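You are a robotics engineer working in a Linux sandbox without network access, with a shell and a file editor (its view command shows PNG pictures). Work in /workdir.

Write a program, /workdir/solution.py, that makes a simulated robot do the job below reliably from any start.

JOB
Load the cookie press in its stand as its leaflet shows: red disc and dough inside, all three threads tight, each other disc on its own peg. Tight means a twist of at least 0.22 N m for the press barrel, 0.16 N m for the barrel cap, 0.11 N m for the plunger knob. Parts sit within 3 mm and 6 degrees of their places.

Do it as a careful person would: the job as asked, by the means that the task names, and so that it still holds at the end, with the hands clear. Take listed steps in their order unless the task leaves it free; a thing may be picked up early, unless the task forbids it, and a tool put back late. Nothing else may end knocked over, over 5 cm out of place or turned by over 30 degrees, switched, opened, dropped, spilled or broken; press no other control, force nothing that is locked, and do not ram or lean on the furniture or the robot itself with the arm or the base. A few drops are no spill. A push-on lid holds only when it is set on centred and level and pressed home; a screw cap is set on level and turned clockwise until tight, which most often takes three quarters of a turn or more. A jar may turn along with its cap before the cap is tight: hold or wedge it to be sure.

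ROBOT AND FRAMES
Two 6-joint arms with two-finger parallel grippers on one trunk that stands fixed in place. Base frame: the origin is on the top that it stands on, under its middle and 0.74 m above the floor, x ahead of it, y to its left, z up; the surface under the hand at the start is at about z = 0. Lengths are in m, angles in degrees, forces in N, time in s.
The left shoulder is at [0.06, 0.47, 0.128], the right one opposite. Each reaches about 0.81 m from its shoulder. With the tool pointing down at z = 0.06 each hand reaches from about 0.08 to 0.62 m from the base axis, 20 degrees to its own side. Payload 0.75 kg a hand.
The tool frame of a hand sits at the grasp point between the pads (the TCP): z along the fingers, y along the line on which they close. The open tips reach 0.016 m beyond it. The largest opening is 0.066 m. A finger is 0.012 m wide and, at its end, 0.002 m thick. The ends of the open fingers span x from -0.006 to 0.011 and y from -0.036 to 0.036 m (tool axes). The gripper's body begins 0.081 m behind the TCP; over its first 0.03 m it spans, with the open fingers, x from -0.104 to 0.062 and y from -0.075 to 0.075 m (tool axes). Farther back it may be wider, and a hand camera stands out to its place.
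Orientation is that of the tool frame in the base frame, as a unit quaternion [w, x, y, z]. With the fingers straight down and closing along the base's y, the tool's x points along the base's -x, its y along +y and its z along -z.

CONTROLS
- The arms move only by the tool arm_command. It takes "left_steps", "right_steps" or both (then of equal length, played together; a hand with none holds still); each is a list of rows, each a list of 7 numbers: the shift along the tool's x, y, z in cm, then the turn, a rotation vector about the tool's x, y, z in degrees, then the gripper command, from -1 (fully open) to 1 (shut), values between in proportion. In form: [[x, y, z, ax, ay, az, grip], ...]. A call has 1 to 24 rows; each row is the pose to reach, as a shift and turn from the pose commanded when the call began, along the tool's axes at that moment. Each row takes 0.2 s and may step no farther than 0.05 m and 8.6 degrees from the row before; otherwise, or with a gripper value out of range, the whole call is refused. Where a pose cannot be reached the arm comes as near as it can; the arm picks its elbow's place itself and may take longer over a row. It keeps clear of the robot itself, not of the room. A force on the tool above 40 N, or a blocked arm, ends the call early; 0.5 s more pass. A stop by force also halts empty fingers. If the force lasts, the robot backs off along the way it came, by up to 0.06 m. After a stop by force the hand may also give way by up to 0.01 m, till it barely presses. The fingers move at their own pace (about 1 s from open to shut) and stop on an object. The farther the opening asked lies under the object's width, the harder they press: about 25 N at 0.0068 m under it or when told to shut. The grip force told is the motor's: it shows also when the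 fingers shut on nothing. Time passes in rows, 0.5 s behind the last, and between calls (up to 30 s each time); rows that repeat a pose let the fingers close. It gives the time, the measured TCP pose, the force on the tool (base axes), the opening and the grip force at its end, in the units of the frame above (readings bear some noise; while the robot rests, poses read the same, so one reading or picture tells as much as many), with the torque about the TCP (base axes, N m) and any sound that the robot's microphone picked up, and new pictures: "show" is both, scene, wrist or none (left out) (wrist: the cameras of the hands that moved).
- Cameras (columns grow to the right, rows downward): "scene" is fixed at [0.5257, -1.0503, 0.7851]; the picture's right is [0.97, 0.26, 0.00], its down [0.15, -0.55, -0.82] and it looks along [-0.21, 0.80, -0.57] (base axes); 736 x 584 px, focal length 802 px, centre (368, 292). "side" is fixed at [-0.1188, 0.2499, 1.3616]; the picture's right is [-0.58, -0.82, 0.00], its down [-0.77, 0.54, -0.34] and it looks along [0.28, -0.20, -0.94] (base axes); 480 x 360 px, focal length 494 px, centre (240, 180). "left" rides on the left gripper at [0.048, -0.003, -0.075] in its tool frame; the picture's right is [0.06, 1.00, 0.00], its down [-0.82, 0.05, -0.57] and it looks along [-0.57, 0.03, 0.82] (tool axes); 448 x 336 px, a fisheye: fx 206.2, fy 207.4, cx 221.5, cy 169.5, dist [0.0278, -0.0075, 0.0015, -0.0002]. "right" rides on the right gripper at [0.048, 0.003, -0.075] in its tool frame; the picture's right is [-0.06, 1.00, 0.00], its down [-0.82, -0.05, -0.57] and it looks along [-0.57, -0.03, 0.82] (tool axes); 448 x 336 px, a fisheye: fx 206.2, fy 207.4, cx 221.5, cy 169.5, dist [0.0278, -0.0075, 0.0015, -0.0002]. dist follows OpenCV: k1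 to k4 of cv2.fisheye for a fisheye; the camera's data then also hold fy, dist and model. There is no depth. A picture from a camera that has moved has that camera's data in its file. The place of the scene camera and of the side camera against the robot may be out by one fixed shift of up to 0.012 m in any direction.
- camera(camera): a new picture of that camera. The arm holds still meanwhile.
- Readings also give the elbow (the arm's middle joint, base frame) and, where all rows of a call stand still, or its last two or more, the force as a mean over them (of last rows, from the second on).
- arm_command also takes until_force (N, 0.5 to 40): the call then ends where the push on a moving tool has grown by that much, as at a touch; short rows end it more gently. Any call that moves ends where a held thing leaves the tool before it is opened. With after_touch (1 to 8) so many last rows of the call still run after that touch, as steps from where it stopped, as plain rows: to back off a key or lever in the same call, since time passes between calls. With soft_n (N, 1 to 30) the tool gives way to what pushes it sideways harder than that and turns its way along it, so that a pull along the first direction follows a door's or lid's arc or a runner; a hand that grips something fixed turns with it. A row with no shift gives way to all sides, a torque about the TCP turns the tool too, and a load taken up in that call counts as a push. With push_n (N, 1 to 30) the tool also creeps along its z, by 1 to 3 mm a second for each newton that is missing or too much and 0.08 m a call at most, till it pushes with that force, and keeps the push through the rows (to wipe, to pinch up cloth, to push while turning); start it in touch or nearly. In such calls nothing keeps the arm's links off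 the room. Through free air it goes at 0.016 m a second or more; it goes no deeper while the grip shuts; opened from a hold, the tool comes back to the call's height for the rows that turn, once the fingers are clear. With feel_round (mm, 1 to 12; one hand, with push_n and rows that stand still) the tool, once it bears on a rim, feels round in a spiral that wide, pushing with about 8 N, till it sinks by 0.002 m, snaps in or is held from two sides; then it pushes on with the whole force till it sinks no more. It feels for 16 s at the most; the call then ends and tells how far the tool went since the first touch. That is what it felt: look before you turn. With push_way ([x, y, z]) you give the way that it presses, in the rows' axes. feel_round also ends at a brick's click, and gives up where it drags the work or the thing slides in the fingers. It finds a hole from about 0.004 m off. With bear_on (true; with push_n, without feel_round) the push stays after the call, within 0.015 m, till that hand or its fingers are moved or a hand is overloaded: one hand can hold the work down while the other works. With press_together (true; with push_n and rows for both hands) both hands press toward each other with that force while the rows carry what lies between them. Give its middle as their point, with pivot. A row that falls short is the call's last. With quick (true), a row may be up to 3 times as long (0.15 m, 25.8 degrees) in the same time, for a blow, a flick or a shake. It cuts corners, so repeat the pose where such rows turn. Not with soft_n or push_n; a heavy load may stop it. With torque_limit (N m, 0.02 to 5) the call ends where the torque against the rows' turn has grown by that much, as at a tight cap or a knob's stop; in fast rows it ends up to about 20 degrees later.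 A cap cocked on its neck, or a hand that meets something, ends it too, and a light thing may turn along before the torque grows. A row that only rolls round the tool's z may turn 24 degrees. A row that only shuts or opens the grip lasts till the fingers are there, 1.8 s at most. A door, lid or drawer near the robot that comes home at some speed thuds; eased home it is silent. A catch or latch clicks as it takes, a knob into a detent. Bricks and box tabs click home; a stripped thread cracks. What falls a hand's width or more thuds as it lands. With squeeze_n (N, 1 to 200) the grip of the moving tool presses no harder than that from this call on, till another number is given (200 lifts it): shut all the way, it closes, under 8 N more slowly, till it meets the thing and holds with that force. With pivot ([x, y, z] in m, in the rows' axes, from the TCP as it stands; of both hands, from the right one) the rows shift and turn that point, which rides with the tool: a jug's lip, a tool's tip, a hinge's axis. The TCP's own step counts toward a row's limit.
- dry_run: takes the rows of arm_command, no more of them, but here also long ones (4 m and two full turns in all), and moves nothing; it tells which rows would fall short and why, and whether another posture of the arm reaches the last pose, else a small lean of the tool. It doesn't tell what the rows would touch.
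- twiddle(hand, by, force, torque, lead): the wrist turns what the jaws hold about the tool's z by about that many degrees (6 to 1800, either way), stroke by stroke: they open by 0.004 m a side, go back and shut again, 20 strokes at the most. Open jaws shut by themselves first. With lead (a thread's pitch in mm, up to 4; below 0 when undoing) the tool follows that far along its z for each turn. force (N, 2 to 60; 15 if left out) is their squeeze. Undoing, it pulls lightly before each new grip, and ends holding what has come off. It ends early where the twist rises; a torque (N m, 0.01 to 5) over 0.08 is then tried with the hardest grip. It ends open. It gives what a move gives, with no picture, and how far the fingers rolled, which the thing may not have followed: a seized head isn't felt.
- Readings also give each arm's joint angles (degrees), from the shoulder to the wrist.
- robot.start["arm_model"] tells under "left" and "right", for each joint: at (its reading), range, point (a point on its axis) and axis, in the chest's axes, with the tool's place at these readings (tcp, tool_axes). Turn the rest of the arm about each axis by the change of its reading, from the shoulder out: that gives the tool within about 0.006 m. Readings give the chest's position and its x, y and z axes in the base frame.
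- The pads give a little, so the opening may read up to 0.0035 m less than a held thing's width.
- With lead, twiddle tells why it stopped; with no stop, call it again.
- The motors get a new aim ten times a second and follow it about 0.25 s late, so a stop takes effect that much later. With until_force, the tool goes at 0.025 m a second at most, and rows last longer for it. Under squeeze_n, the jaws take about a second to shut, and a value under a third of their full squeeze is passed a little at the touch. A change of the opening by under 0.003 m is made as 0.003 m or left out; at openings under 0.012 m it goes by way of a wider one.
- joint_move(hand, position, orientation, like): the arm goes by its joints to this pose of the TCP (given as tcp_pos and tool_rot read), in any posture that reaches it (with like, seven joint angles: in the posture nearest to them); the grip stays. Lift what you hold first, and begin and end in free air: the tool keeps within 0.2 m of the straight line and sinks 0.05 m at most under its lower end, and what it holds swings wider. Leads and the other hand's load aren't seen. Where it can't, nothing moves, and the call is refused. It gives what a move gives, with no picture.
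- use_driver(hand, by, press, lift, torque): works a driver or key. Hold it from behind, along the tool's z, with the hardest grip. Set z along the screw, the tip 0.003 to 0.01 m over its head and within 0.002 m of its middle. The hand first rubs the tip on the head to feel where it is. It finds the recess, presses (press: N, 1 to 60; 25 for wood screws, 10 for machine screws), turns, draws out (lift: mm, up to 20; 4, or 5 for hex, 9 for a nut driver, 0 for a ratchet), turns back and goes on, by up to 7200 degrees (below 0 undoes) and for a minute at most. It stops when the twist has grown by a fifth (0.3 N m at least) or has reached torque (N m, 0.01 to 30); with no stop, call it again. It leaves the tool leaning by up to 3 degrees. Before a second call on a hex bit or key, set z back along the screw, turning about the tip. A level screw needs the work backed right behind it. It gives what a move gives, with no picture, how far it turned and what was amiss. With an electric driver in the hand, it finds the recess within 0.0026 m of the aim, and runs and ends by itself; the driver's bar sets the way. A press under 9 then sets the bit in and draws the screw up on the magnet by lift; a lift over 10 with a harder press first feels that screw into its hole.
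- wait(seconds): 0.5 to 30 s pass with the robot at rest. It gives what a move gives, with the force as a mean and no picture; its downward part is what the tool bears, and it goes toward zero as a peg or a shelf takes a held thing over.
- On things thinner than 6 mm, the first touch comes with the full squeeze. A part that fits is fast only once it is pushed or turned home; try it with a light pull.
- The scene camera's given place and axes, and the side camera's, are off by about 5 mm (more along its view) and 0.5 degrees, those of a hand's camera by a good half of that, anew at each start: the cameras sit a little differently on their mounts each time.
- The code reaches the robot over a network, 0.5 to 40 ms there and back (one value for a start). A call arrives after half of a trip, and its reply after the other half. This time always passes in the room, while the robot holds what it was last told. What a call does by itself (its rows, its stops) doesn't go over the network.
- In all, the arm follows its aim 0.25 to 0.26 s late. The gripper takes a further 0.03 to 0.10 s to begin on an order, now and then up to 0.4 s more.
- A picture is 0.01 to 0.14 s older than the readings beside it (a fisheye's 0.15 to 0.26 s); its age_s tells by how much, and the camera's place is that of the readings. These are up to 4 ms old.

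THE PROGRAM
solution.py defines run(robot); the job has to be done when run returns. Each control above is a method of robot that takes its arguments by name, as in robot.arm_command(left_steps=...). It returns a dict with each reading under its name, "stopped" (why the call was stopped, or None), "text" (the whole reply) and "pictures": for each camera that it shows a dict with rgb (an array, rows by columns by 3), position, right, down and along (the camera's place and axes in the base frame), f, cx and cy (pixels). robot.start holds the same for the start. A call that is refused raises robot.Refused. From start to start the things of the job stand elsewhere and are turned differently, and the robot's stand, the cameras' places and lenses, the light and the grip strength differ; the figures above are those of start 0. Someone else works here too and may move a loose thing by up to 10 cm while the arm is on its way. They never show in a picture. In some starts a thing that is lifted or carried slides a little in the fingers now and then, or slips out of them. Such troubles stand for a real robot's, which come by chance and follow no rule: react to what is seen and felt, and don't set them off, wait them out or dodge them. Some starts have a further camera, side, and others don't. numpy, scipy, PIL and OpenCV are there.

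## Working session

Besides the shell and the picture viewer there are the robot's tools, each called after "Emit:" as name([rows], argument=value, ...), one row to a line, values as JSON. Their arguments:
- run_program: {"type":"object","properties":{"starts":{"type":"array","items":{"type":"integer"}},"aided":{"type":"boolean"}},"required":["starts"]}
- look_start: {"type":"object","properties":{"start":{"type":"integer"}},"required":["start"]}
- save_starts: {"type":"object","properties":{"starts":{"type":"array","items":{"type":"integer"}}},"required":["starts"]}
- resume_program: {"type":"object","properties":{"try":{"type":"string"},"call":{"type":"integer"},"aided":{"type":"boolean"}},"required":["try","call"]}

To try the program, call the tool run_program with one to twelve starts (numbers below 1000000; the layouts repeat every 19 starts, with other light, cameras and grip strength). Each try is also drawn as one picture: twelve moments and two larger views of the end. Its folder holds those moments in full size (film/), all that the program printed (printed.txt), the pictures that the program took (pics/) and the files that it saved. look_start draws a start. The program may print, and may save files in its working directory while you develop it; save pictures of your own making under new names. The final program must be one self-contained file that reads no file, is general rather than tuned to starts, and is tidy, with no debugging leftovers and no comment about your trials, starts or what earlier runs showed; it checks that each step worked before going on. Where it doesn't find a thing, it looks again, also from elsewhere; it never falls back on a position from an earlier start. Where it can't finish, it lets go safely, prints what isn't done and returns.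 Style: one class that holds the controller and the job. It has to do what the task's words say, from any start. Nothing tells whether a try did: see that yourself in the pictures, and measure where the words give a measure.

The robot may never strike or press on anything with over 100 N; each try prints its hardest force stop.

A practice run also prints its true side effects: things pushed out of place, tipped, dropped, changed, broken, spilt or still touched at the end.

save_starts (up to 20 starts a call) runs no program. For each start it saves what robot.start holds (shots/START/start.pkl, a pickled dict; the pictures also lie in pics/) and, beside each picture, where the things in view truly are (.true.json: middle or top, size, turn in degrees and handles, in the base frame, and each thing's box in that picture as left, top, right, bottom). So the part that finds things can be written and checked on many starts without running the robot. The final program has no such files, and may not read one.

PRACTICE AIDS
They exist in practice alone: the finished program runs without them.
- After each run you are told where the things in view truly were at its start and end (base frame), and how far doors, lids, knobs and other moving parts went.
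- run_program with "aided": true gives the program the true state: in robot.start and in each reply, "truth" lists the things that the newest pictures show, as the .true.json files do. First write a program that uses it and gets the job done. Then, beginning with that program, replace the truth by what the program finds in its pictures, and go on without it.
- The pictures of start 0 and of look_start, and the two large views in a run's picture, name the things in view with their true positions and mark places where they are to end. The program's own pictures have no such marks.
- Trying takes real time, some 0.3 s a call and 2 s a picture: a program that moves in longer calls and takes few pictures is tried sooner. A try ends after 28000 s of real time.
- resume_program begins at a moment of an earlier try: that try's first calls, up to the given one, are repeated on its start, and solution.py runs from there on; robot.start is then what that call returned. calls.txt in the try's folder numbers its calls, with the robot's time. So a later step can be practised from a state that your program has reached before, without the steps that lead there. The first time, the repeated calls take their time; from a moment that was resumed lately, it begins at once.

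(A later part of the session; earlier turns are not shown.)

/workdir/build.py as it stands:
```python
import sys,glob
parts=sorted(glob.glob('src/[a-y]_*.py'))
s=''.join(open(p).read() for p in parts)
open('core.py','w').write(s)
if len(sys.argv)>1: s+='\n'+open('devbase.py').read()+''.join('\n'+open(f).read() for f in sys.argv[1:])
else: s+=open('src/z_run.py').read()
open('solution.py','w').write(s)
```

```bash
cd /workdir && cat src/e_hands.py src/e_hands2.py
```

```text
    # ------------------------------------------------------------ choosing grasps

    def stance(self, arm, frame, grasp, rise, ignore, gap=OPENING):
        """The best tool pose for holding a part at `frame`, with a free way up by `rise`, and its cost.

        On the drainer, fingers that close along its rails would land on them. A stretched arm
        has no reach to spare for a part that slides in the fingers.
        """
        rails = self.rails * (abs(frame[2, 3] - DRAINER_TOP) < 0.003)
        best = SimpleNamespace(cost=np.inf)
        for spin in np.arange(0, 360, 15) * DEG:
            tool = frame @ on_table(0, 0, spin) @ inverse(grasp)
            path = [self.solve(arm, shifted(tool, z * UP)) for z in (0, rise / 2, rise)]
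            if abs(tool[2, 1]) > 0.2 or any(q is None for q in path):
                continue
            q = np.array(path)
            cost = (0.8 * np.abs(q[:, 3]).max() + 0.25 * np.abs(q[:, 5]).max() + 6 * max(abs(rails @ tool[:2, 1]) - 0.55, 0)
                    + 6 * max(25 * DEG - np.abs(q[:, 4]).min(), 0) + 6 * max(42 * DEG - q[:, 2].min(), 0))
            if cost < best.cost and np.ptp(q, axis=0).max() < 50 * DEG:
                room = self.clearance(arm, path, ignore, gap, landing=True).min()
                cost += 150 * max(0.015 - room, 0) if room > 0.001 else np.inf
                if cost < best.cost:
                    best = SimpleNamespace(cost=cost, tool=tool, spin=spin, q=path[0], room=room)
        return best

    def home(self, name, z):
        """A part's upright pose over its place, with its foot at the height `z`."""
        receiver = PARTS[name].receiver
        if receiver == "stand":
            return self.stand @ on_table(*PEGS.get(name, (WELL_X, 0)), z=z)
        return on_table(*self.places[receiver][:2, 3], z=z + self.stand[2, 3])

    @staticmethod
    def clear_height(name):
        """The height at which a part's foot is well clear of all that it goes into or over."""
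        return PARTS["knob" if name == "cap" else name].rim + 0.025

    def touching(self, name, frame):
        """What a hand need not keep clear of while it holds a part at `frame`: the part, and in its place what bears it."""
        at_home = length((frame - self.home(name, 0))[:2, 3]) < 0.02
        return [name] if not at_home else [name, name + " peg"] if name in PEGS else [name, *self.placed]

    def home_stance(self, arm, name, grasp, ignore=()):
        part = PARTS[name]
        frame, rise = self.home(name, part.release), self.clear_height(name) - part.release
        return self.stance(arm, frame, grasp, rise, [*self.touching(name, frame), *ignore], part.opening)

    def choose_grasp(self, name, frame, homeward=True):
        """The arm and grasp that best take a part from `frame` and, if `homeward`, bring it to its place."""
        part = PARTS[name]
        leans = {"barrel": (75, 65, -75), "knob": (30, 20, 40, 50)}.get(name, (0, 15, 30, 45, -20, 58))
        if is_tipped(name, frame):
            leans = (45, -45, 58, 30, 75, 135, -135, 122, -122, 148)
        either_end = not self.barrel_end_known if name == "barrel" else name == "dough" and is_tipped(name, frame)
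        frames = [frame, frame @ end_for_end(name)] if either_end else [frame]
        ignore = ["arm", *self.touching(name, frame)]
        best = SimpleNamespace(cost=np.inf)
        for arm, (rank, lean), frame in product(self.arms, enumerate(leans), frames):
            grasp = grasp_frame(part.grip, lean * DEG)
            pick = self.stance(arm, frame, grasp, self.headroom(name, frame) + 0.035, ignore)
            cost = 0.4 * rank + pick.cost
            if cost < best.cost and homeward:
                cost += self.home_stance(arm, name, grasp, ["arm"]).cost
            if cost < best.cost:
                best = SimpleNamespace(cost=cost, arm=arm, grasp=grasp, frame=frame, tool=pick.tool)
        return best

    @staticmethod
    def on_tray(frame):
        return 0.002 < frame[2, 3] < 0.016 and tilt(frame) < 45 * DEG

    def on_stand(self, frame):
        return (np.abs(apply(inverse(self.stand), frame[:3, 3])[:2]) < STAND_HALF).all()

    @staticmethod
    def headroom(name, frame):
        """How far over its grasp the fingertips are clear of a part."""
        return top(name, frame) - apply(frame, PARTS[name].grip * UP)[2] + 0.012

    # ------------------------------------------------------------ taking and putting

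    def retarget(self, view, name, tool):
        """A grasp's tool pose, moved to where a picture shows the part; None if it doesn't show it."""
        seen = self.sight(view, name, NEAR)
        if seen is None:
            return None
        tool, self.places[name] = seen @ inverse(self.places[name]) @ tool, seen
        return tool

    def close_in(self, arm, name, tool, low):
        """Come down to `low` over a grasp, following the part by eye. Returns the grasp's tool pose, or None.

        A level hand doesn't see what is under it, so it looks at an upright barrel beforehand.
        """
        heights = low + 0.035, low
        if name == "barrel" and tilt(self.places[name]) < 45 * DEG:
            view = self.overlook(arm, middle(name, self.places[name]), (0.17, 0.2, 0.24), (30, 15, 45, 0))
            if (tool := self.retarget(view, name, tool)) is None:
                return None
            heights = ()
        self.travel(arm, self.solve(arm, shifted(tool, (low + 0.035) * UP)))
        for height in heights:
            for _ in range(4):
                self.settle(arm, shifted(tool, height * UP), 0.0015)
                before, tool = tool, self.retarget(self.look(arm), name, tool)
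                if tool is None:
                    return None
                if length((tool - before)[:3, 3]) < 0.004:
                    break
        return tool

    def vacate(self, name):
        """Note what a part leaves behind: a tray, or bare table."""
        frame = self.places[name]
        if self.on_tray(frame):
            self.trays.append(frame[:3, 3])
        elif not self.on_stand(frame):
            self.clutter[length((table_grid(CLUTTER_CELL, 0) - middle(name, frame))[..., :2]) < self.extent(name) + 0.025] = 0

    def take(self, name):
        """Pick a part up, if possible in a grasp that can bring it to its place. Returns the arm.

        One that has fallen over is first set on its foot again, a quarter turn at a time.
        """
        for _ in range(6):
            plan = self.choose_grasp(name, self.places[name], homeward=not is_tipped(name, self.places[name]))
            if np.isinf(plan.cost):
                plan = self.choose_grasp(name, self.places[name], homeward=False)
            if np.isinf(plan.cost):
                raise Trouble(f"no hand can get at the {name} part")
            arm, self.places[name] = plan.arm, plan.frame
            self.vacate(name)
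            low = self.headroom(name, plan.frame)
            self.park(self.other(arm))
            self.set_fingers(arm, OPENING)
            tool = self.close_in(arm, name, plan.tool, low)
            if tool is not None and self.grasp(arm, name, tool, low):
                if not is_tipped(name, plan.frame):
                    return arm
                self.sight_held(arm)
                self.set_down(arm)
            elif self.on_stand(plan.frame):
                self.lose(name)
                break
            self.search(arm, name)
        raise Trouble(f"the {name} part could not be picked up")

    def grasp(self, arm, name, tool, low):
        """Go down round a part, shut the fingers and lift; False if they don't hold it."""
        part = PARTS[name]
        self.settle(arm, shifted(tool, low * UP))
        if self.sink(arm, tool) < 0.004:
            self.set_fingers(arm, 0, DOUGH_SQUEEZE if name == "dough" else 200)
            if abs(arm.gap - part.width + 0.001) < 0.004:
                arm.held, arm.grasp, arm.taken = name, inverse(self.tool(arm)) @ self.places[name], tool
                arm.grasp[1, 3] -= apply(arm.grasp, part.grip * UP)[1]
            else:
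                self.set_fingers(arm, OPENING)
        self.glide(arm, shifted(tool, (low + 0.035) * UP), 0.01, free=False)
        return arm.held is not None

    def release(self, arm):
        """Let go and rise. Fingers that cannot open are wedged in something, and close a little so as not to lift it."""
        name, arm.held = arm.held, None
        self.set_fingers(arm, PARTS[name].opening)
        if arm.gap < PARTS[name].opening - 0.005:
            self.set_fingers(arm, arm.gap - 0.004, DOUGH_SQUEEZE)
        self.lift(arm, self.headroom(name, self.places[name]) + (0.045 if name == "cap" else 0.015))

    def free_spots(self, name):
        """Points of the table with room for a part, the nearest to the well first."""
        spots = table_grid(0.03, 0, np.array([[0.1, -0.3], [0.52, 0.4]])).reshape(-1, 3)
        rooms = [length(np.maximum(np.abs(apply(inverse(self.stand), spots)[:, :2]) - STAND_HALF, 0)),
                 -apply(inverse(self.leaflet), spots)[:, 0], length(spots) - 0.06]
        rooms += [length((spots - arm.shoulder)[:, :2]) - 0.12 for arm in self.arms]
        trays = self.trays + [frame[:3, 3] for frame in self.places.values() if self.on_tray(frame)]
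        rooms += [length((spots - tray)[:, :2]) - 0.06 for tray in trays]
        rooms += [length((spots - middle(other, frame))[:, :2]) - self.extent(other)
                  for other, frame in self.places.items() if other != name]
        spots = spots[np.min(rooms, axis=0) > self.extent(name) + 0.025]
        return spots[np.argsort(length(spots - self.home("ring", 0)[:3, 3]))]

    @staticmethod
    def extent(name):
        part = PARTS[name]
        return np.hypot(part.radius, part.height / 2) if name == "barrel" else part.radius

    def landing(self, arm, name, rest):
        """The tool's pose for setting a part down as at `rest`, best where a hand can bring it on to its place; or None."""
        yaws = np.arange(0, 360, 45) * DEG if tilt(rest) > 45 * DEG else (0,)
        best, tool = np.inf, None
        for rank, spot in enumerate(self.free_spots(name)[::2]):
            for yaw in yaws:
                frame = on_table(*spot[:2], yaw) @ rest
                stance = self.stance(arm, frame, arm.grasp, self.headroom(name, rest) + 0.035, [name, "arm"])
                if stance.cost < best:
                    cost = stance.cost + min(self.choose_grasp(name, frame, not is_tipped(name, frame)).cost, 50)
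                    if cost < best:
                        best, tool = cost, stance.tool
            if best < 2 + 0.3 * rank:
                break
        return tool

    def set_down(self, arm):
        """Put the held part on a free spot of the table, or else where it was: the barrel on its side, all else on its foot.

        If the grasp doesn't allow that, it is put down a quarter turn from there.
        """
        name, arm.held = arm.held, None
        tools = (self.landing(arm, name, resting(name, angle * DEG)) for angle in ((90, 0) if name == "barrel" else (0, 90)))
        tool = next((each for each in tools if each is not None), arm.taken)
        arm.held, place = name, tool @ arm.grasp
        self.travel(arm, self.solve(arm, shifted(tool, (self.headroom(name, place) + 0.035) * UP)))
        self.settle(arm, shifted(tool, 0.01 * UP), 0.003)
        self.sink(arm, shifted(tool, -0.001 * UP), 0.003, LIGHT_TOUCH)
        self.release(arm)
        self.places[name] = place

    def lift(self, arm, rise):
        q = self.joints(arm)
        path = self.straight(arm, q, shifted(self.tool(arm), rise * UP), 0.01)
        self.follow(arm, path or [self.raised(arm, q, z) for z in np.linspace(0, rise, 6)[1:]], free=False)

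    @staticmethod
    def carrying(arm, frame, yaw):
        """The tool's pose that has the held part upright at `frame`, with the hand's heading `yaw`."""
        tool = pose(frame[:3, 3]) @ inverse(arm.grasp)
        return about(frame[:3, 3], (yaw + np.pi / 2 - heading(tool[:3, 1])) * UP) @ tool

    def ease(self, arm, tool, depth):
        """Enter a close fit edge first: dip one edge past the rim, slide till it bears, and come upright.

        `tool` has the held part upright with its foot at the rim. The barrel goes in with its far edge first.
        """
        name, foot = arm.held, apply(tool, arm.grasp[:3, 3])
        (lean, back, dip), outward = EASING[name], -1 if name == "cap" else 1
        keys = [(lean, -back, 0.004), (lean, -back, -0.7 * dip), (lean, 0.0015, -dip),
                (0, 0.0015, -min(dip, depth)), (0, 0.0005, -depth)]
        keys = np.vstack([keys[:1]] + [np.linspace(a, b, 5)[1:] for a, b in zip(keys, keys[1:])])
        options = []
        for share, way in product((1, 0.65), np.cross(tool[:3, 1], UP) * [[1], [-1]]):
            poses = [shifted(about(foot + PARTS[name].radius * way, share * angle * np.cross(UP, way)) @ tool,
                             outward * slide * way + z * UP) for angle, slide, z in keys]
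            path = [self.solve(arm, each, self.joints(arm), bend=0.5 * LEAST_BEND) for each in poses]
            if all(q is not None for q in path):
                room = self.clearance(arm, path[8:9], [name, *self.placed], landing=True)[0]
                leading = way @ tool[:3, 2] if name == "barrel" else 0
                options.append((min(room, 0.02) + 0.01 * path[0][2] + 0.1 * (share + leading), poses, path))
        if not options:
            return self.sink(arm, shifted(tool, -depth * UP), 0.002)
        _, poses, path = max(options, key=lambda option: option[0])
        self.settle(arm, poses[0], 0.001, point=arm.grasp[:3, 3])
        self.follow(arm, path[1:], free=False)
        return self.sink(arm, poses[-1], 0.002)

    def sight_ring(self, arm):
        """Measure the ring past the held red disc in the last picture. Returns how far the disc is beside its axis."""
        with suppress(Trouble):
            self.sight_placed(self.without(arm.view, ["red"]), "ring")
        return length((self.places["red"] - self.places["ring"])[:2, 3])

    def centre_disc(self, arm, yaw):
        """Bring the red disc into the middle of the ring's mouth by eye; False if it stays aside.

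        The fingers don't fit into the ring beside it, so it has to sink the rest of the way without touching the rim.
        """
        self.sight_ring(arm)
        for attempt in range(6):
            tool = self.carrying(arm, self.home("red", PARTS["red"].rim - 0.002), yaw)
            self.settle(arm, shifted(tool, 0.006 * UP), 0.0005, point=arm.grasp[:3, 3])
            self.glide(arm, tool, 0.002, free=False)
            self.sight_held(arm)
            if self.sight_ring(arm) < 0.0008 + 0.0001 * attempt:
                return True
        return False

    def enter(self, arm, yaw, offset, rim, floor, wary):
        """Lower the held part from over `rim` toward `floor`. Returns the height at which its foot then shows.

        If `wary`, it first makes sure that the stand is still there.
        """
        name = arm.held
        self.settle(arm, self.carrying(arm, self.home(name, rim + 0.012), yaw), 0.004)
        self.sight_held(arm)
        if wary and self.stand_has_moved(arm):
            return np.inf
        if name == "red":
            return self.foot(name) if self.centre_disc(arm, yaw) else np.inf
        if name == "knob":
            self.sight_rod(arm)
        tool = shifted(self.carrying(arm, self.home(name, rim), yaw), offset)
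        if name in EASING and rim <= PARTS[name].rim:
            self.ease(arm, tool, rim - floor)
        else:
            self.settle(arm, shifted(tool, 0.005 * UP), point=arm.grasp[:3, 3])
            self.sink(arm, shifted(tool, (floor - rim) * UP), 0.002)
        self.sight_held(arm)
        return self.foot(name)

    def foot(self, name):
        """The height of a part's foot over the table under the stand."""
        return self.places[name][2, 3] - self.stand[2, 3]

    def barrel_has_caught(self, arm):
        """Only one end of the barrel is caught by the ring's thread; the other hand's camera sees how deep it is."""
        watcher = self.other(arm)
        view = self.view_stand(watcher, np.array([WELL_X, 0, 0.06]), (30, 15, 45, 0))
        self.park(watcher)
        past = hide(view, apply(shifted(self.places["barrel"], 0.012 * UP), hull_points("barrel")))
        aside = length(self.sight_placed(past, "ring") - self.places["barrel"][:2, 3])
        caught, sunk, rim = PARTS["barrel"].seat, THREADS["barrel"].seat, PARTS["barrel"].rim
        doubt = 4e-4, 4e-4, 0.004, 0.03, 0.03, 1e-4
        seen = best_supported(fit([view], part_shape("barrel"), self.home("barrel", z), doubt, (2.5, 2.5))
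                              for z in (caught, sunk, rim))
        foot = seen.pose[2, 3] - self.stand[2, 3]
        if aside > 0.008 or foot > rim - 0.002 or not shows("barrel", seen):
            raise Trouble("the barrel is not in the ring")
        return foot > (caught + 2 * sunk) / 3

    def knob_has_caught(self, arm):
        """Raised and moved from side to side, a knob that has caught its thread takes the rod along."""
        tool, rod = self.tool(arm), []
        for aside in (0, 0.004, -0.004, 0):
            self.glide(arm, shifted(tool, 0.016 * UP + aside * tool[:3, 1]), 0.004, free=False)
            if aside:
                self.look(arm)
                rod.append(self.sight_rod(arm))
        caught = length(rod[0] - rod[1]) > 0.0012
        if caught:
            self.places["plunger"][:3, 3] = np.mean(rod, axis=0)
            self.sink(arm, tool, 0.004)
        return caught

    def insert(self, arm):
        """Bring the held part to its place and let it go."""
        name, yaw, stand = arm.held, None, None
        part = PARTS[name]
        floor = THREADS[name].seat - 0.003 if name == "barrel" else max(part.release - 0.001, part.rim - 0.012)
        step = 0.0012 if name == "knob" else 0.0015
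        # A tight barrel brings the ring along, which meets the well's edge that much later.
        late = part.seat - THREADS[name].seat if name in self.tight else 0
        for ahead, aside in GROPING:
            if yaw is None:
                self.sight_held(arm)
                yaw = self.aim_at_home(arm)
                above = self.carrying(arm, self.home(name, self.clear_height(name)), yaw)
                self.travel(arm, self.solve(arm, above, bend=0.5 * LEAST_BEND))
            wary, stand = stand is None or length((self.stand - stand)[:2, 3]) > 0.005, self.stand
            offset = turn_z(yaw) @ (ahead, aside, 0) * step
            foot = self.enter(arm, yaw, offset, ROD_ENTRY, ROD_ENTRY - 0.016, wary) if name == "cap" else 0
            if foot < ROD_ENTRY - 0.012:
                foot = self.enter(arm, yaw, offset, part.rim - late, floor, wary)
            if foot < part.inside - late and (name != "knob" or self.knob_has_caught(arm)):
                break
            self.lift(arm, self.clear_height(name) - self.places[name][2, 3])
            if np.isinf(foot) or name != "knob":
                yaw = None
        else:
            raise Trouble(f"the {name} part does not go into its place")
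        if name == "barrel" and name not in self.tight:
            caught, self.barrel_end_known = self.barrel_has_caught(arm), True
            if not caught:
                self.lift(arm, 0.04)
                arm.grasp = arm.grasp @ end_for_end(name)
                raise Trouble("the barrel's thread did not catch, so its other end goes down")
        rest = max(self.foot(name) - part.release, 0)
        self.sink(arm, shifted(self.tool(arm), -rest * UP), push=LIGHT_TOUCH)
        (self.release_dough if name == "dough" else self.release)(arm)

    def release_dough(self, arm):
        """The dough drops the rest of the way and may tip the press over, so the other hand holds the barrel if it can."""
        holder = self.other(arm)
        holds = [hold for hold in self.holds(holder, THREADS["cap"], self.places["barrel"])
                 if self.clearance(holder, [hold.q], ["stand", *self.placed], OPENING)[0] > 0.005]
        for hold in sorted(holds, key=lambda each: each.cost)[:ATTEMPTS]:
            with suppress(Trouble), self.reaching_in(hold, "barrel"):
                self.set_fingers(holder, 0)
                self.release(arm)
            if not arm.held:
                break
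        else:
            self.release(arm)
        with suppress(Trouble):
            self.park(holder)

    def aim_at_home(self, arm):
        """Measure what is to receive the held part, and return the heading that the hand is to have there."""
        name = arm.held
        part = PARTS[name]
        stance = self.home_stance(arm, name, arm.grasp)
        if not np.isinf(stance.cost):
            point = np.array([*PEGS.get(name, (WELL_X, 0)), min(part.rim, 0.12)])
            view = self.view_stand(arm, point, (0, 15, 30, 45), heading(stance.tool[:3, 1]) - np.pi / 2)
            if name == "knob":
                self.places["plunger"][:2, 3] = self.sight_placed(view, "cap")
                self.sight_rod(arm)
            elif name == "barrel":
                # A ring that has left the well hangs on the barrel's thread, and goes back with it.
                self.places["ring"] = self.home("ring", PARTS["ring"].seat)
                if name not in self.tight:
                    with suppress(Trouble):
                        self.sight_placed(view, "ring")
            elif part.receiver != "stand":
                self.sight_placed(view, part.receiver)
            stance = self.home_stance(arm, name, arm.grasp)
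        if np.isinf(stance.cost):
            raise Trouble(f"the {arm.name} hand cannot bring the {name} part to its place")
        return heading(stance.tool[:3, 1]) - np.pi / 2
```

```bash
cd /workdir && cat src/f_screw.py src/g_job.py src/z_run.py; cat lib2.py; cat t103.py
```

```text
    # ------------------------------------------------------------ screwing

    def sweeps(self, arm, name):
        """For a hand that turns a part: each lean with its postures in clockwise order, None where there is none."""
        frame = pose(self.places[name][:3, 3])
        for lean in np.array([0, 12, 22, 35]) * DEG:
            grasp = grasp_frame(THREADS[name].grip, lean, TURNING_PAD)
            spins = self.bearing(arm, frame[:3, 3]) + np.arange(160, -161, -10) * DEG
            tools = [frame @ on_table(0, 0, spin) @ inverse(grasp) for spin in spins]
            postures = [self.solve(arm, tool) if self.solve(arm, shifted(tool, 0.045 * UP)) is not None else None
                        for tool in tools]
            postures = [q if q is not None and abs(q[4]) > 20 * DEG
                        and self.clearance(arm, [q], ["arm", *self.placed], OPENING)[0] > 0.01 else None for q in postures]
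            yield lean, postures

    def holds(self, arm, thread, place):
        """The ways in which a hand can come in from the side and hold a thread's base, whose axis runs through `place`."""
        frame = on_table(*place[:2, 3])
        for lean, aside, climb in product(thread.leans, np.arange(-75, 76, 15) * DEG, (0.01, 0.035)):
            yaw = self.bearing(arm, frame[:3, 3]) + aside
            tool = frame @ on_table(0, 0, yaw + np.pi * (lean < 0)) @ inverse(grasp_frame(thread.height, lean * DEG, thread.pad))
            back = turn_z(yaw) @ (-0.06, 0, climb)
            path = [self.solve(arm, shifted(tool, share * back)) for share in (0, 0.5, 1)]
            if all(q is not None for q in path) and np.ptp(path, axis=0).max() < 45 * DEG:
                room = self.clearance(arm, path, ["arm", thread.base, "red", "dough"], PARTS[thread.base].opening, True).min()
                cost = 0.5 * abs(path[0][3]) + 6 * max(20 * DEG - abs(path[0][4]), 0) + 150 * max(0.012 - room, 0) + 20 * climb
                if room > 0.001:
                    yield SimpleNamespace(arm=arm, thread=thread, axis=frame[:2, 3], tool=tool, back=back, q=path[0], cost=cost)

    def choose_screwing(self, name):
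        """The holding hand's way in, and the turning hand's first posture and stroke beside it."""
        best = SimpleNamespace(cost=np.inf)
        for arm in self.arms:
            holds = list(self.holds(self.other(arm), THREADS[name], self.places[name]))
            for lean, postures in self.sweeps(arm, name):
                spheres = [None if q is None else self.spheres(arm, q, OPENING) for q in postures]
                for hold in holds:
                    others = self.spheres(hold.arm, hold.q, PARTS[THREADS[name].base].opening)
                    first = None
                    for k, own in enumerate(spheres):
                        if own is None or (length(own[:, None, :3] - others[:, :3]) - own[:, 3:] - others[:, 3]).min() < 0.01:
                            first = None
                        elif first is None or np.abs(postures[k] - postures[k - 1]).max() > 25 * DEG:
                            first = k
                        elif k - first > 4 and (cost := hold.cost + 4 * lean + 25 / (k - first)) < best.cost:
                            stroke = (k - first) * 10 * DEG
                            best = SimpleNamespace(cost=cost, arm=arm, hold=hold, q=postures[first], stroke=stroke)
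        if np.isinf(best.cost):
            raise Trouble(f"the hands cannot get at the {name} part together")
        return best

    def screwed(self, arm, name, tool, angle, near, push=0.0):
        """The posture that has followed a part's thread from `tool` by `angle` and aims lower by `push`, or None."""
        thread = THREADS[name]
        depth = (PARTS[name].seat - thread.seat) / thread.turns * angle / (2 * np.pi) + 0.002 + push
        goal = shifted(about(apply(tool, (0, 0, TURNING_PAD[2])), -angle * UP) @ tool, -depth * UP)
        q = self.solve(arm, goal, near, bend=0.5 * LEAST_BEND)
        return q if q is not None and np.abs(q - near).max() < 25 * DEG else None

    def run_down(self, arm, name, tool, angle):
        """Turn briskly. Returns whether a twist stopped the hand."""
        path = [self.joints(arm)]
        for turned in np.linspace(0, angle, 2 + int(angle / (7 * DEG)))[1:]:
            if (q := self.screwed(arm, name, tool, turned, path[-1])) is None:
                break
            path.append(q)
        return "torque" in (self.follow(arm, path[1:], free=False, torque_limit=RUNNING_TORQUE) or "")

    def wind_up(self, arm, name, tool, angle, pushing):
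        """Turn on step by step. Returns whether the wrist has felt the twist that is wanted.

        A stop on torque is of no use here: the hand runs past it and comes back, which loosens the thread.
        """
        thread = THREADS[name]
        twists, push = [0] * thread.readings, 0.0
        for turned in np.linspace(0, angle, 2 + int(angle / (4 * DEG)))[1:]:
            if pushing and arm.push < KNOB_PUSH:
                push += 0.0013
            if (q := self.screwed(arm, name, tool, turned, self.joints(arm), push)) is None:
                break
            self.follow(arm, [q], free=False)
            twists.append(arm.twist)
            if not pushing and np.mean(twists[-thread.readings:]) > thread.torque:
                return True
        if pushing:
            self.press(arm, -0.8 * push)
        return False

    def stroke(self, arm, holder, name, tool, angle, manner):
        """Grip a part and turn it clockwise: "run" it down briskly, "wind" it up, or "push" on it while winding.

        Returns whether the twist ended the stroke.
        """
        base = THREADS[name].base
        if self.sink(arm, tool) > 0.004:
            raise Trouble(f"the fingers do not get round the {name} part")
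        self.set_fingers(arm, 0)
        before = self.tool(arm)
        self.press(arm, 0.002)
        self.set_fingers(holder, 0)
        for hand, part in ((arm, name), (holder, base)):
            if abs(hand.gap - PARTS[part].width + 0.001) > 0.004:
                raise Trouble(f"the {hand.name} hand does not hold the {part} part")
        if manner == "run":
            ended = self.run_down(arm, name, before, angle)
        else:
            ended = self.wind_up(arm, name, before, angle, manner == "push")
        turned = (heading(before[:3, 1]) - heading(self.tool(arm)[:3, 1]) + 10 * DEG) % (2 * np.pi) - 10 * DEG
        self.turns[name] += turned / (2 * np.pi)
        self.set_fingers(holder, PARTS[base].opening)
        self.set_fingers(arm, OPENING)
        return ended

    def trim_height(self, arm, goal):
        """Aim a resting hand higher or lower if it is off a pose's height; its joints creep as their friction gives."""
        if abs(high := self.miss(arm, goal)[2]) > 0.0025:
            self.press(arm, np.clip(high, -0.004, 0.004))

    @contextmanager
    def reaching_in(self, hold, mark):
        """Have a hand's open fingers round a thread's base, after measuring its axis on the part `mark`.

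        A level move says little of the joints' friction, so the height is set last.
        """
        arm, opening = hold.arm, PARTS[hold.thread.base].opening
        self.set_fingers(arm, opening)
        view = self.view_stand(arm, np.array([WELL_X, 0, hold.thread.height]), (30, 15, 45, 0))
        shift = np.r_[self.sight_placed(view, mark) - hold.axis, 0]
        if length(shift) > 0.008:
            raise Trouble(f"the {mark} part has moved")
        hold.tool = shifted(hold.tool, shift)
        self.travel(arm, self.solve(arm, shifted(hold.tool, hold.back)))
        try:
            for share in (0.7, 0):
                goal = shifted(hold.tool, share * hold.back)
                self.settle(arm, goal, back=0.2 * hold.back)
                for _ in range(6):
                    self.trim_height(arm, goal)
            yield
        finally:
            self.set_fingers(arm, opening)
            self.glide(arm, shifted(hold.tool, hold.back), 0.01, free=False)

    def screw(self, name):
        """Bring one hand in to hold a thread's base while the other turns the part tight."""
        plan, mark = self.choose_screwing(name), "barrel" if name == "barrel" else "cap"
        arm, thread = plan.arm, THREADS[name]
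        grasp = inverse(self.forward(arm, plan.q)) @ pose(self.places[name][:3, 3])
        self.park(arm)
        self.set_fingers(arm, OPENING)
        with self.reaching_in(plan.hold, mark):
            try:
                twisted = self.turn_tight(arm, plan.hold, name, mark, plan.q, grasp, plan.stroke)
            finally:
                self.set_fingers(arm, OPENING)
                self.lift(arm, 0.03)
        self.places[name] = self.home(name, thread.seat)
        self.tight.append(name)
        self.withdraw()
        self.check_thread(arm, name, twisted)

    def check_thread(self, arm, name, twisted):
        """Look how far a part has gone down its thread: it may need more turns, or not have caught at all."""
        thread = THREADS[name]
        travel = PARTS[name].seat - thread.seat
        high = 0.0 if self.is_seated(arm, name) else self.foot(name) - thread.seat
        if twisted and high < 0.0025:
            return
        self.tight.remove(name)
        if 0.0025 <= high < travel - 0.0015:
            self.turns[name] = thread.turns * (1 - high / travel)
            raise Trouble(f"the {name} part is not yet down")
        self.placed.remove(name)
        self.turns[name] = 0.0
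        raise Trouble(f"the {name} part turns without its thread")

    def turn_tight(self, arm, hold, name, mark, q, grasp, angle):
        """Run a part down its thread stroke by stroke, and wind it up when it is near its seat; False if no twist is felt.

        A twist that comes early may be a passing touch, so it is tried twice more. The plunger's thin
        rod slips in the holding hand before the knob is tight, so the knob gets two more strokes with
        a growing push: then the dough holds the plunger's head as well.
        """
        thread, part = THREADS[name], PARTS[name]
        low = part.height - thread.grip + 0.012
        tool = pose(self.places[name][:3, 3]) @ inverse(grasp)
        self.travel(arm, self.solve(arm, shifted(tool, (low + 0.012) * UP), q, bend=0.5 * LEAST_BEND))
        manners = ["run"] * 3 + ["wind"] + ["push"] * 2 * (name == "knob")
        for _ in range(3 + len(manners) + int(max(thread.turns - self.turns[name], 0) * 2 * np.pi / angle)):
            left = (thread.turns - self.turns[name]) * 2 * np.pi
            if left < 30 * DEG:
                manners = [manner for manner in manners if manner != "run"]
            axis = self.sight_placed(self.without(self.look(arm), [name] if name != mark else []), mark)
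            foot = np.interp(self.turns[name], (0, thread.turns), (part.seat, thread.seat))
            self.places[name] = on_table(*axis, z=self.stand[2, 3] + foot)
            tool = self.places[name] @ inverse(grasp)
            self.settle(arm, shifted(tool, low * UP), 0.0007 if name == "cap" else 0.0012)
            self.trim_height(hold.arm, hold.tool)
            wanted = left - 12 * DEG if manners[0] == "run" else 100 * DEG
            if self.stroke(arm, hold.arm, name, tool, min(angle, wanted), manners[0]) or manners[0] == "push":
                del manners[0]
            self.lift(arm, low + 0.012 - self.miss(arm, tool)[2])
            if not manners:
                return True
            self.swing(arm, self.solve(arm, shifted(tool, (low + 0.012) * UP), q, bend=0.5 * LEAST_BEND))
        return False

    # ------------------------------------------------------------ the job

    def nearest_arm(self, frame):
        return min(self.arms, key=lambda arm: length((self.tool(arm) - frame)[:3, 3]))

    def seen_aside(self, name):
        """Whether a part that isn't in its seat was seen close to it."""
        return not np.allclose(self.places[name][:2], self.home(name, 0)[:2])

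    def find_again(self, name):
        """Look for a lost part, first in its seat if it was last over the stand. Returns whether it sits there."""
        arm, last = self.nearest_arm(self.places.get(name, self.stand)), self.places.get(name)
        if last is not None and self.on_stand(last):
            if (seated := self.is_seated(arm, name)) or (self.seen_aside(name) and self.inspect(name, self.places[name])):
                return seated
            self.places[name] = last
        self.search(arm, name)
        return False

    def put(self, name):
        """Take a part, bring it to its place and see that it sits there."""
        if not ((name in self.lost or name not in self.places) and self.find_again(name)):
            arm = self.take(name)
            self.insert(arm)
            if name == "red" and not self.is_seated(arm, "ring"):
                self.lose(name)
                self.reject("ring")
            if not self.is_seated(arm, name):
                self.reject(name)
        self.lost.discard(name)
        self.placed.append(name)
        if PARTS[name].receiver == "barrel":
            self.review()

    def reject(self, name):
        """A part has to be put in again, and looked for first unless it was seen beside its seat."""
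        if name in self.placed:
            self.placed.remove(name)
        if not self.seen_aside(name):
            self.lose(name)
        raise Trouble(f"the {name} part does not sit in its place")

    def withdraw(self):
        """Free both hands and draw them back, the higher one first."""
        for arm in self.arms:
            if arm.held:
                self.set_down(arm)
            self.set_fingers(arm, OPENING)
        for arm in sorted(self.arms, key=lambda each: -self.tool(each)[2, 3]):
            with suppress(Trouble):
                self.park(arm)

    def review(self):
        """Look whether the open press has been tipped out of its well; then it is put in again, by its barrel."""
        if "barrel" in self.tight and "barrel" in self.placed and "cap" not in self.placed:
            if not self.is_seated(self.nearest_arm(self.stand), "barrel"):
                self.reject("barrel")

    def attempt(self, step):
        """Do a step; after trouble of any kind, withdraw and begin it again."""
        for number in range(1, ATTEMPTS + 1):
            try:
                if number > 1:
                    self.withdraw()
                    self.review()
                return step()
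            except Exception as trouble:
                if number == ATTEMPTS:
                    raise
                print(f"Trying again: {trouble}.")

    def steps_left(self):
        """What the leaflet still asks for, in its order."""
        return [(verb, name) for name in PARTS for verb, done in (("put", self.placed), ("screw", self.tight))
                if name not in done and (verb == "put" or name in THREADS)]

    def advance(self):
        verb, name = self.steps_left()[0]
        (self.put if verb == "put" else self.screw)(name)

    def load_press(self):
        self.attempt(self.calibrate)
        self.attempt(self.take_stock)
        for _ in range(2 * len(PARTS)):
            if self.steps_left():
                self.attempt(self.advance)

    def work(self):
        """Do the job; whatever comes of it, end with empty hands that are out of the way."""
        try:
            self.load_press()
        except Exception as trouble:
            print(f"Giving up: {trouble}.")
        with suppress(Trouble, self.robot.Refused):
            self.withdraw()
        undone = [f"{verb} the {name} part" for verb, name in self.steps_left()]
        print(f"Not done: {', '.join(undone)}." if undone else "The cookie press is loaded.")


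def run(robot):
    CookiePressLoader(robot).work()
import gzip,pickle,sys,glob,numpy as np,cv2
from core import *
np.set_printoptions(suppress=True, linewidth=200, precision=2)
def rundir(n): return glob.glob(f'runs/{int(n):03d}_*')[0]
def loadrun(n):
    d=pickle.load(gzip.open(rundir(n)+'/dev.pkl.gz'))
    V=[]
    for v in d['views']:
        v=SimpleNamespace(**v); v.rgb=(cv2.imdecode(v.rgb,1) if v.rgb.ndim<3 else v.rgb).astype(np.float32); v.free=v.free.astype(np.float32); V.append(v)
    d['views']=V; return d
def sheet(ims,cols,out='v/a.png'):
    h=max(i.shape[0] for i in ims);w=max(i.shape[1] for i in ims); W=np.zeros((h*((len(ims)+cols-1)//cols),w*cols,3),np.uint8)
    for k,im in enumerate(ims): W[k//cols*h:k//cols*h+im.shape[0],k%cols*w:k%cols*w+im.shape[1]]=np.clip(im,0,255)
    cv2.imwrite(out,W[:,:,::-1])
def crop(v,P,half=60,scale=4,draw=None,label=None,gain=1):
    """zoomed crop round point P, upright; draw: list of (points,colour)"""
    c=project(v,np.array(P,float)); M=np.array([[-scale,0,scale*(c[0]+half)],[0,-scale,scale*(c[1]+half)]],float)
    im=cv2.warpAffine(np.clip(v.rgb*gain,0,255).astype(np.uint8),M,(int(2*half*scale),)*2,flags=cv2.INTER_CUBIC)
    for pts,col in draw or []:
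        if len(pts):
            for p in project(v,np.array(pts))@M[:,:2].T+M[:,2]: cv2.circle(im,(int(p[0]*16),int(p[1]*16)),14,col,-1,cv2.LINE_AA,4)
    if label: cv2.putText(im,str(label),(3,14),0,.5,(255,255,0),1,cv2.LINE_AA)
    return im
def load(run,start):
    d=pickle.load(gzip.open(f'runs/{int(run):03d}_start{start}/dev.pkl.gz')); V=[]
    for v in d['views']:
        v=SimpleNamespace(**v); v.rgb=(cv2.imdecode(v.rgb,1) if v.rgb.ndim<3 else v.rgb).astype(np.float32); v.free=v.free.astype(np.float32); V.append(v)
    d['views']=V; return d
NAMES=dict(stand='press stand',ring='nose ring',barrel='press barrel',dough='chilled dough log',plunger='press plunger',cap='barrel cap',knob='plunger knob',leaflet='press leaflet',red='red disc',blue='blue disc',green='green disc',yellow='yellow disc',saucer='white saucer',drainer='ribbed drainer')
from lib2 import *
p=f'runs/{sys.argv[1]}/pics/'; ims=[]
for f in sorted(glob.glob(p+'*.png'),key=lambda f:int(f.split('/')[-1].split('_')[0])):
    n=int(f.split('/')[-1].split('_')[0])
    if int(sys.argv[2])<=n<=int(sys.argv[3]):
        im=np.ascontiguousarray(cv2.resize(cv2.imread(f)[:,:,::-1],None,fx=.8,fy=.8,interpolation=cv2.INTER_AREA)); cv2.putText(im,f.split('/')[-1][:-4],(4,18),0,.6,(255,255,0),2); ims.append(im)
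sheet(ims,5)
```

```bash
cd /workdir && python3 build.py && python3 -c "import ast;ast.parse(open('solution.py').read())" && grep -c "" solution.py && grep -n "truth\|pickle\|open(" solution.py; awk 'length>130' solution.py | wc -l
```

```text
2115
0
```

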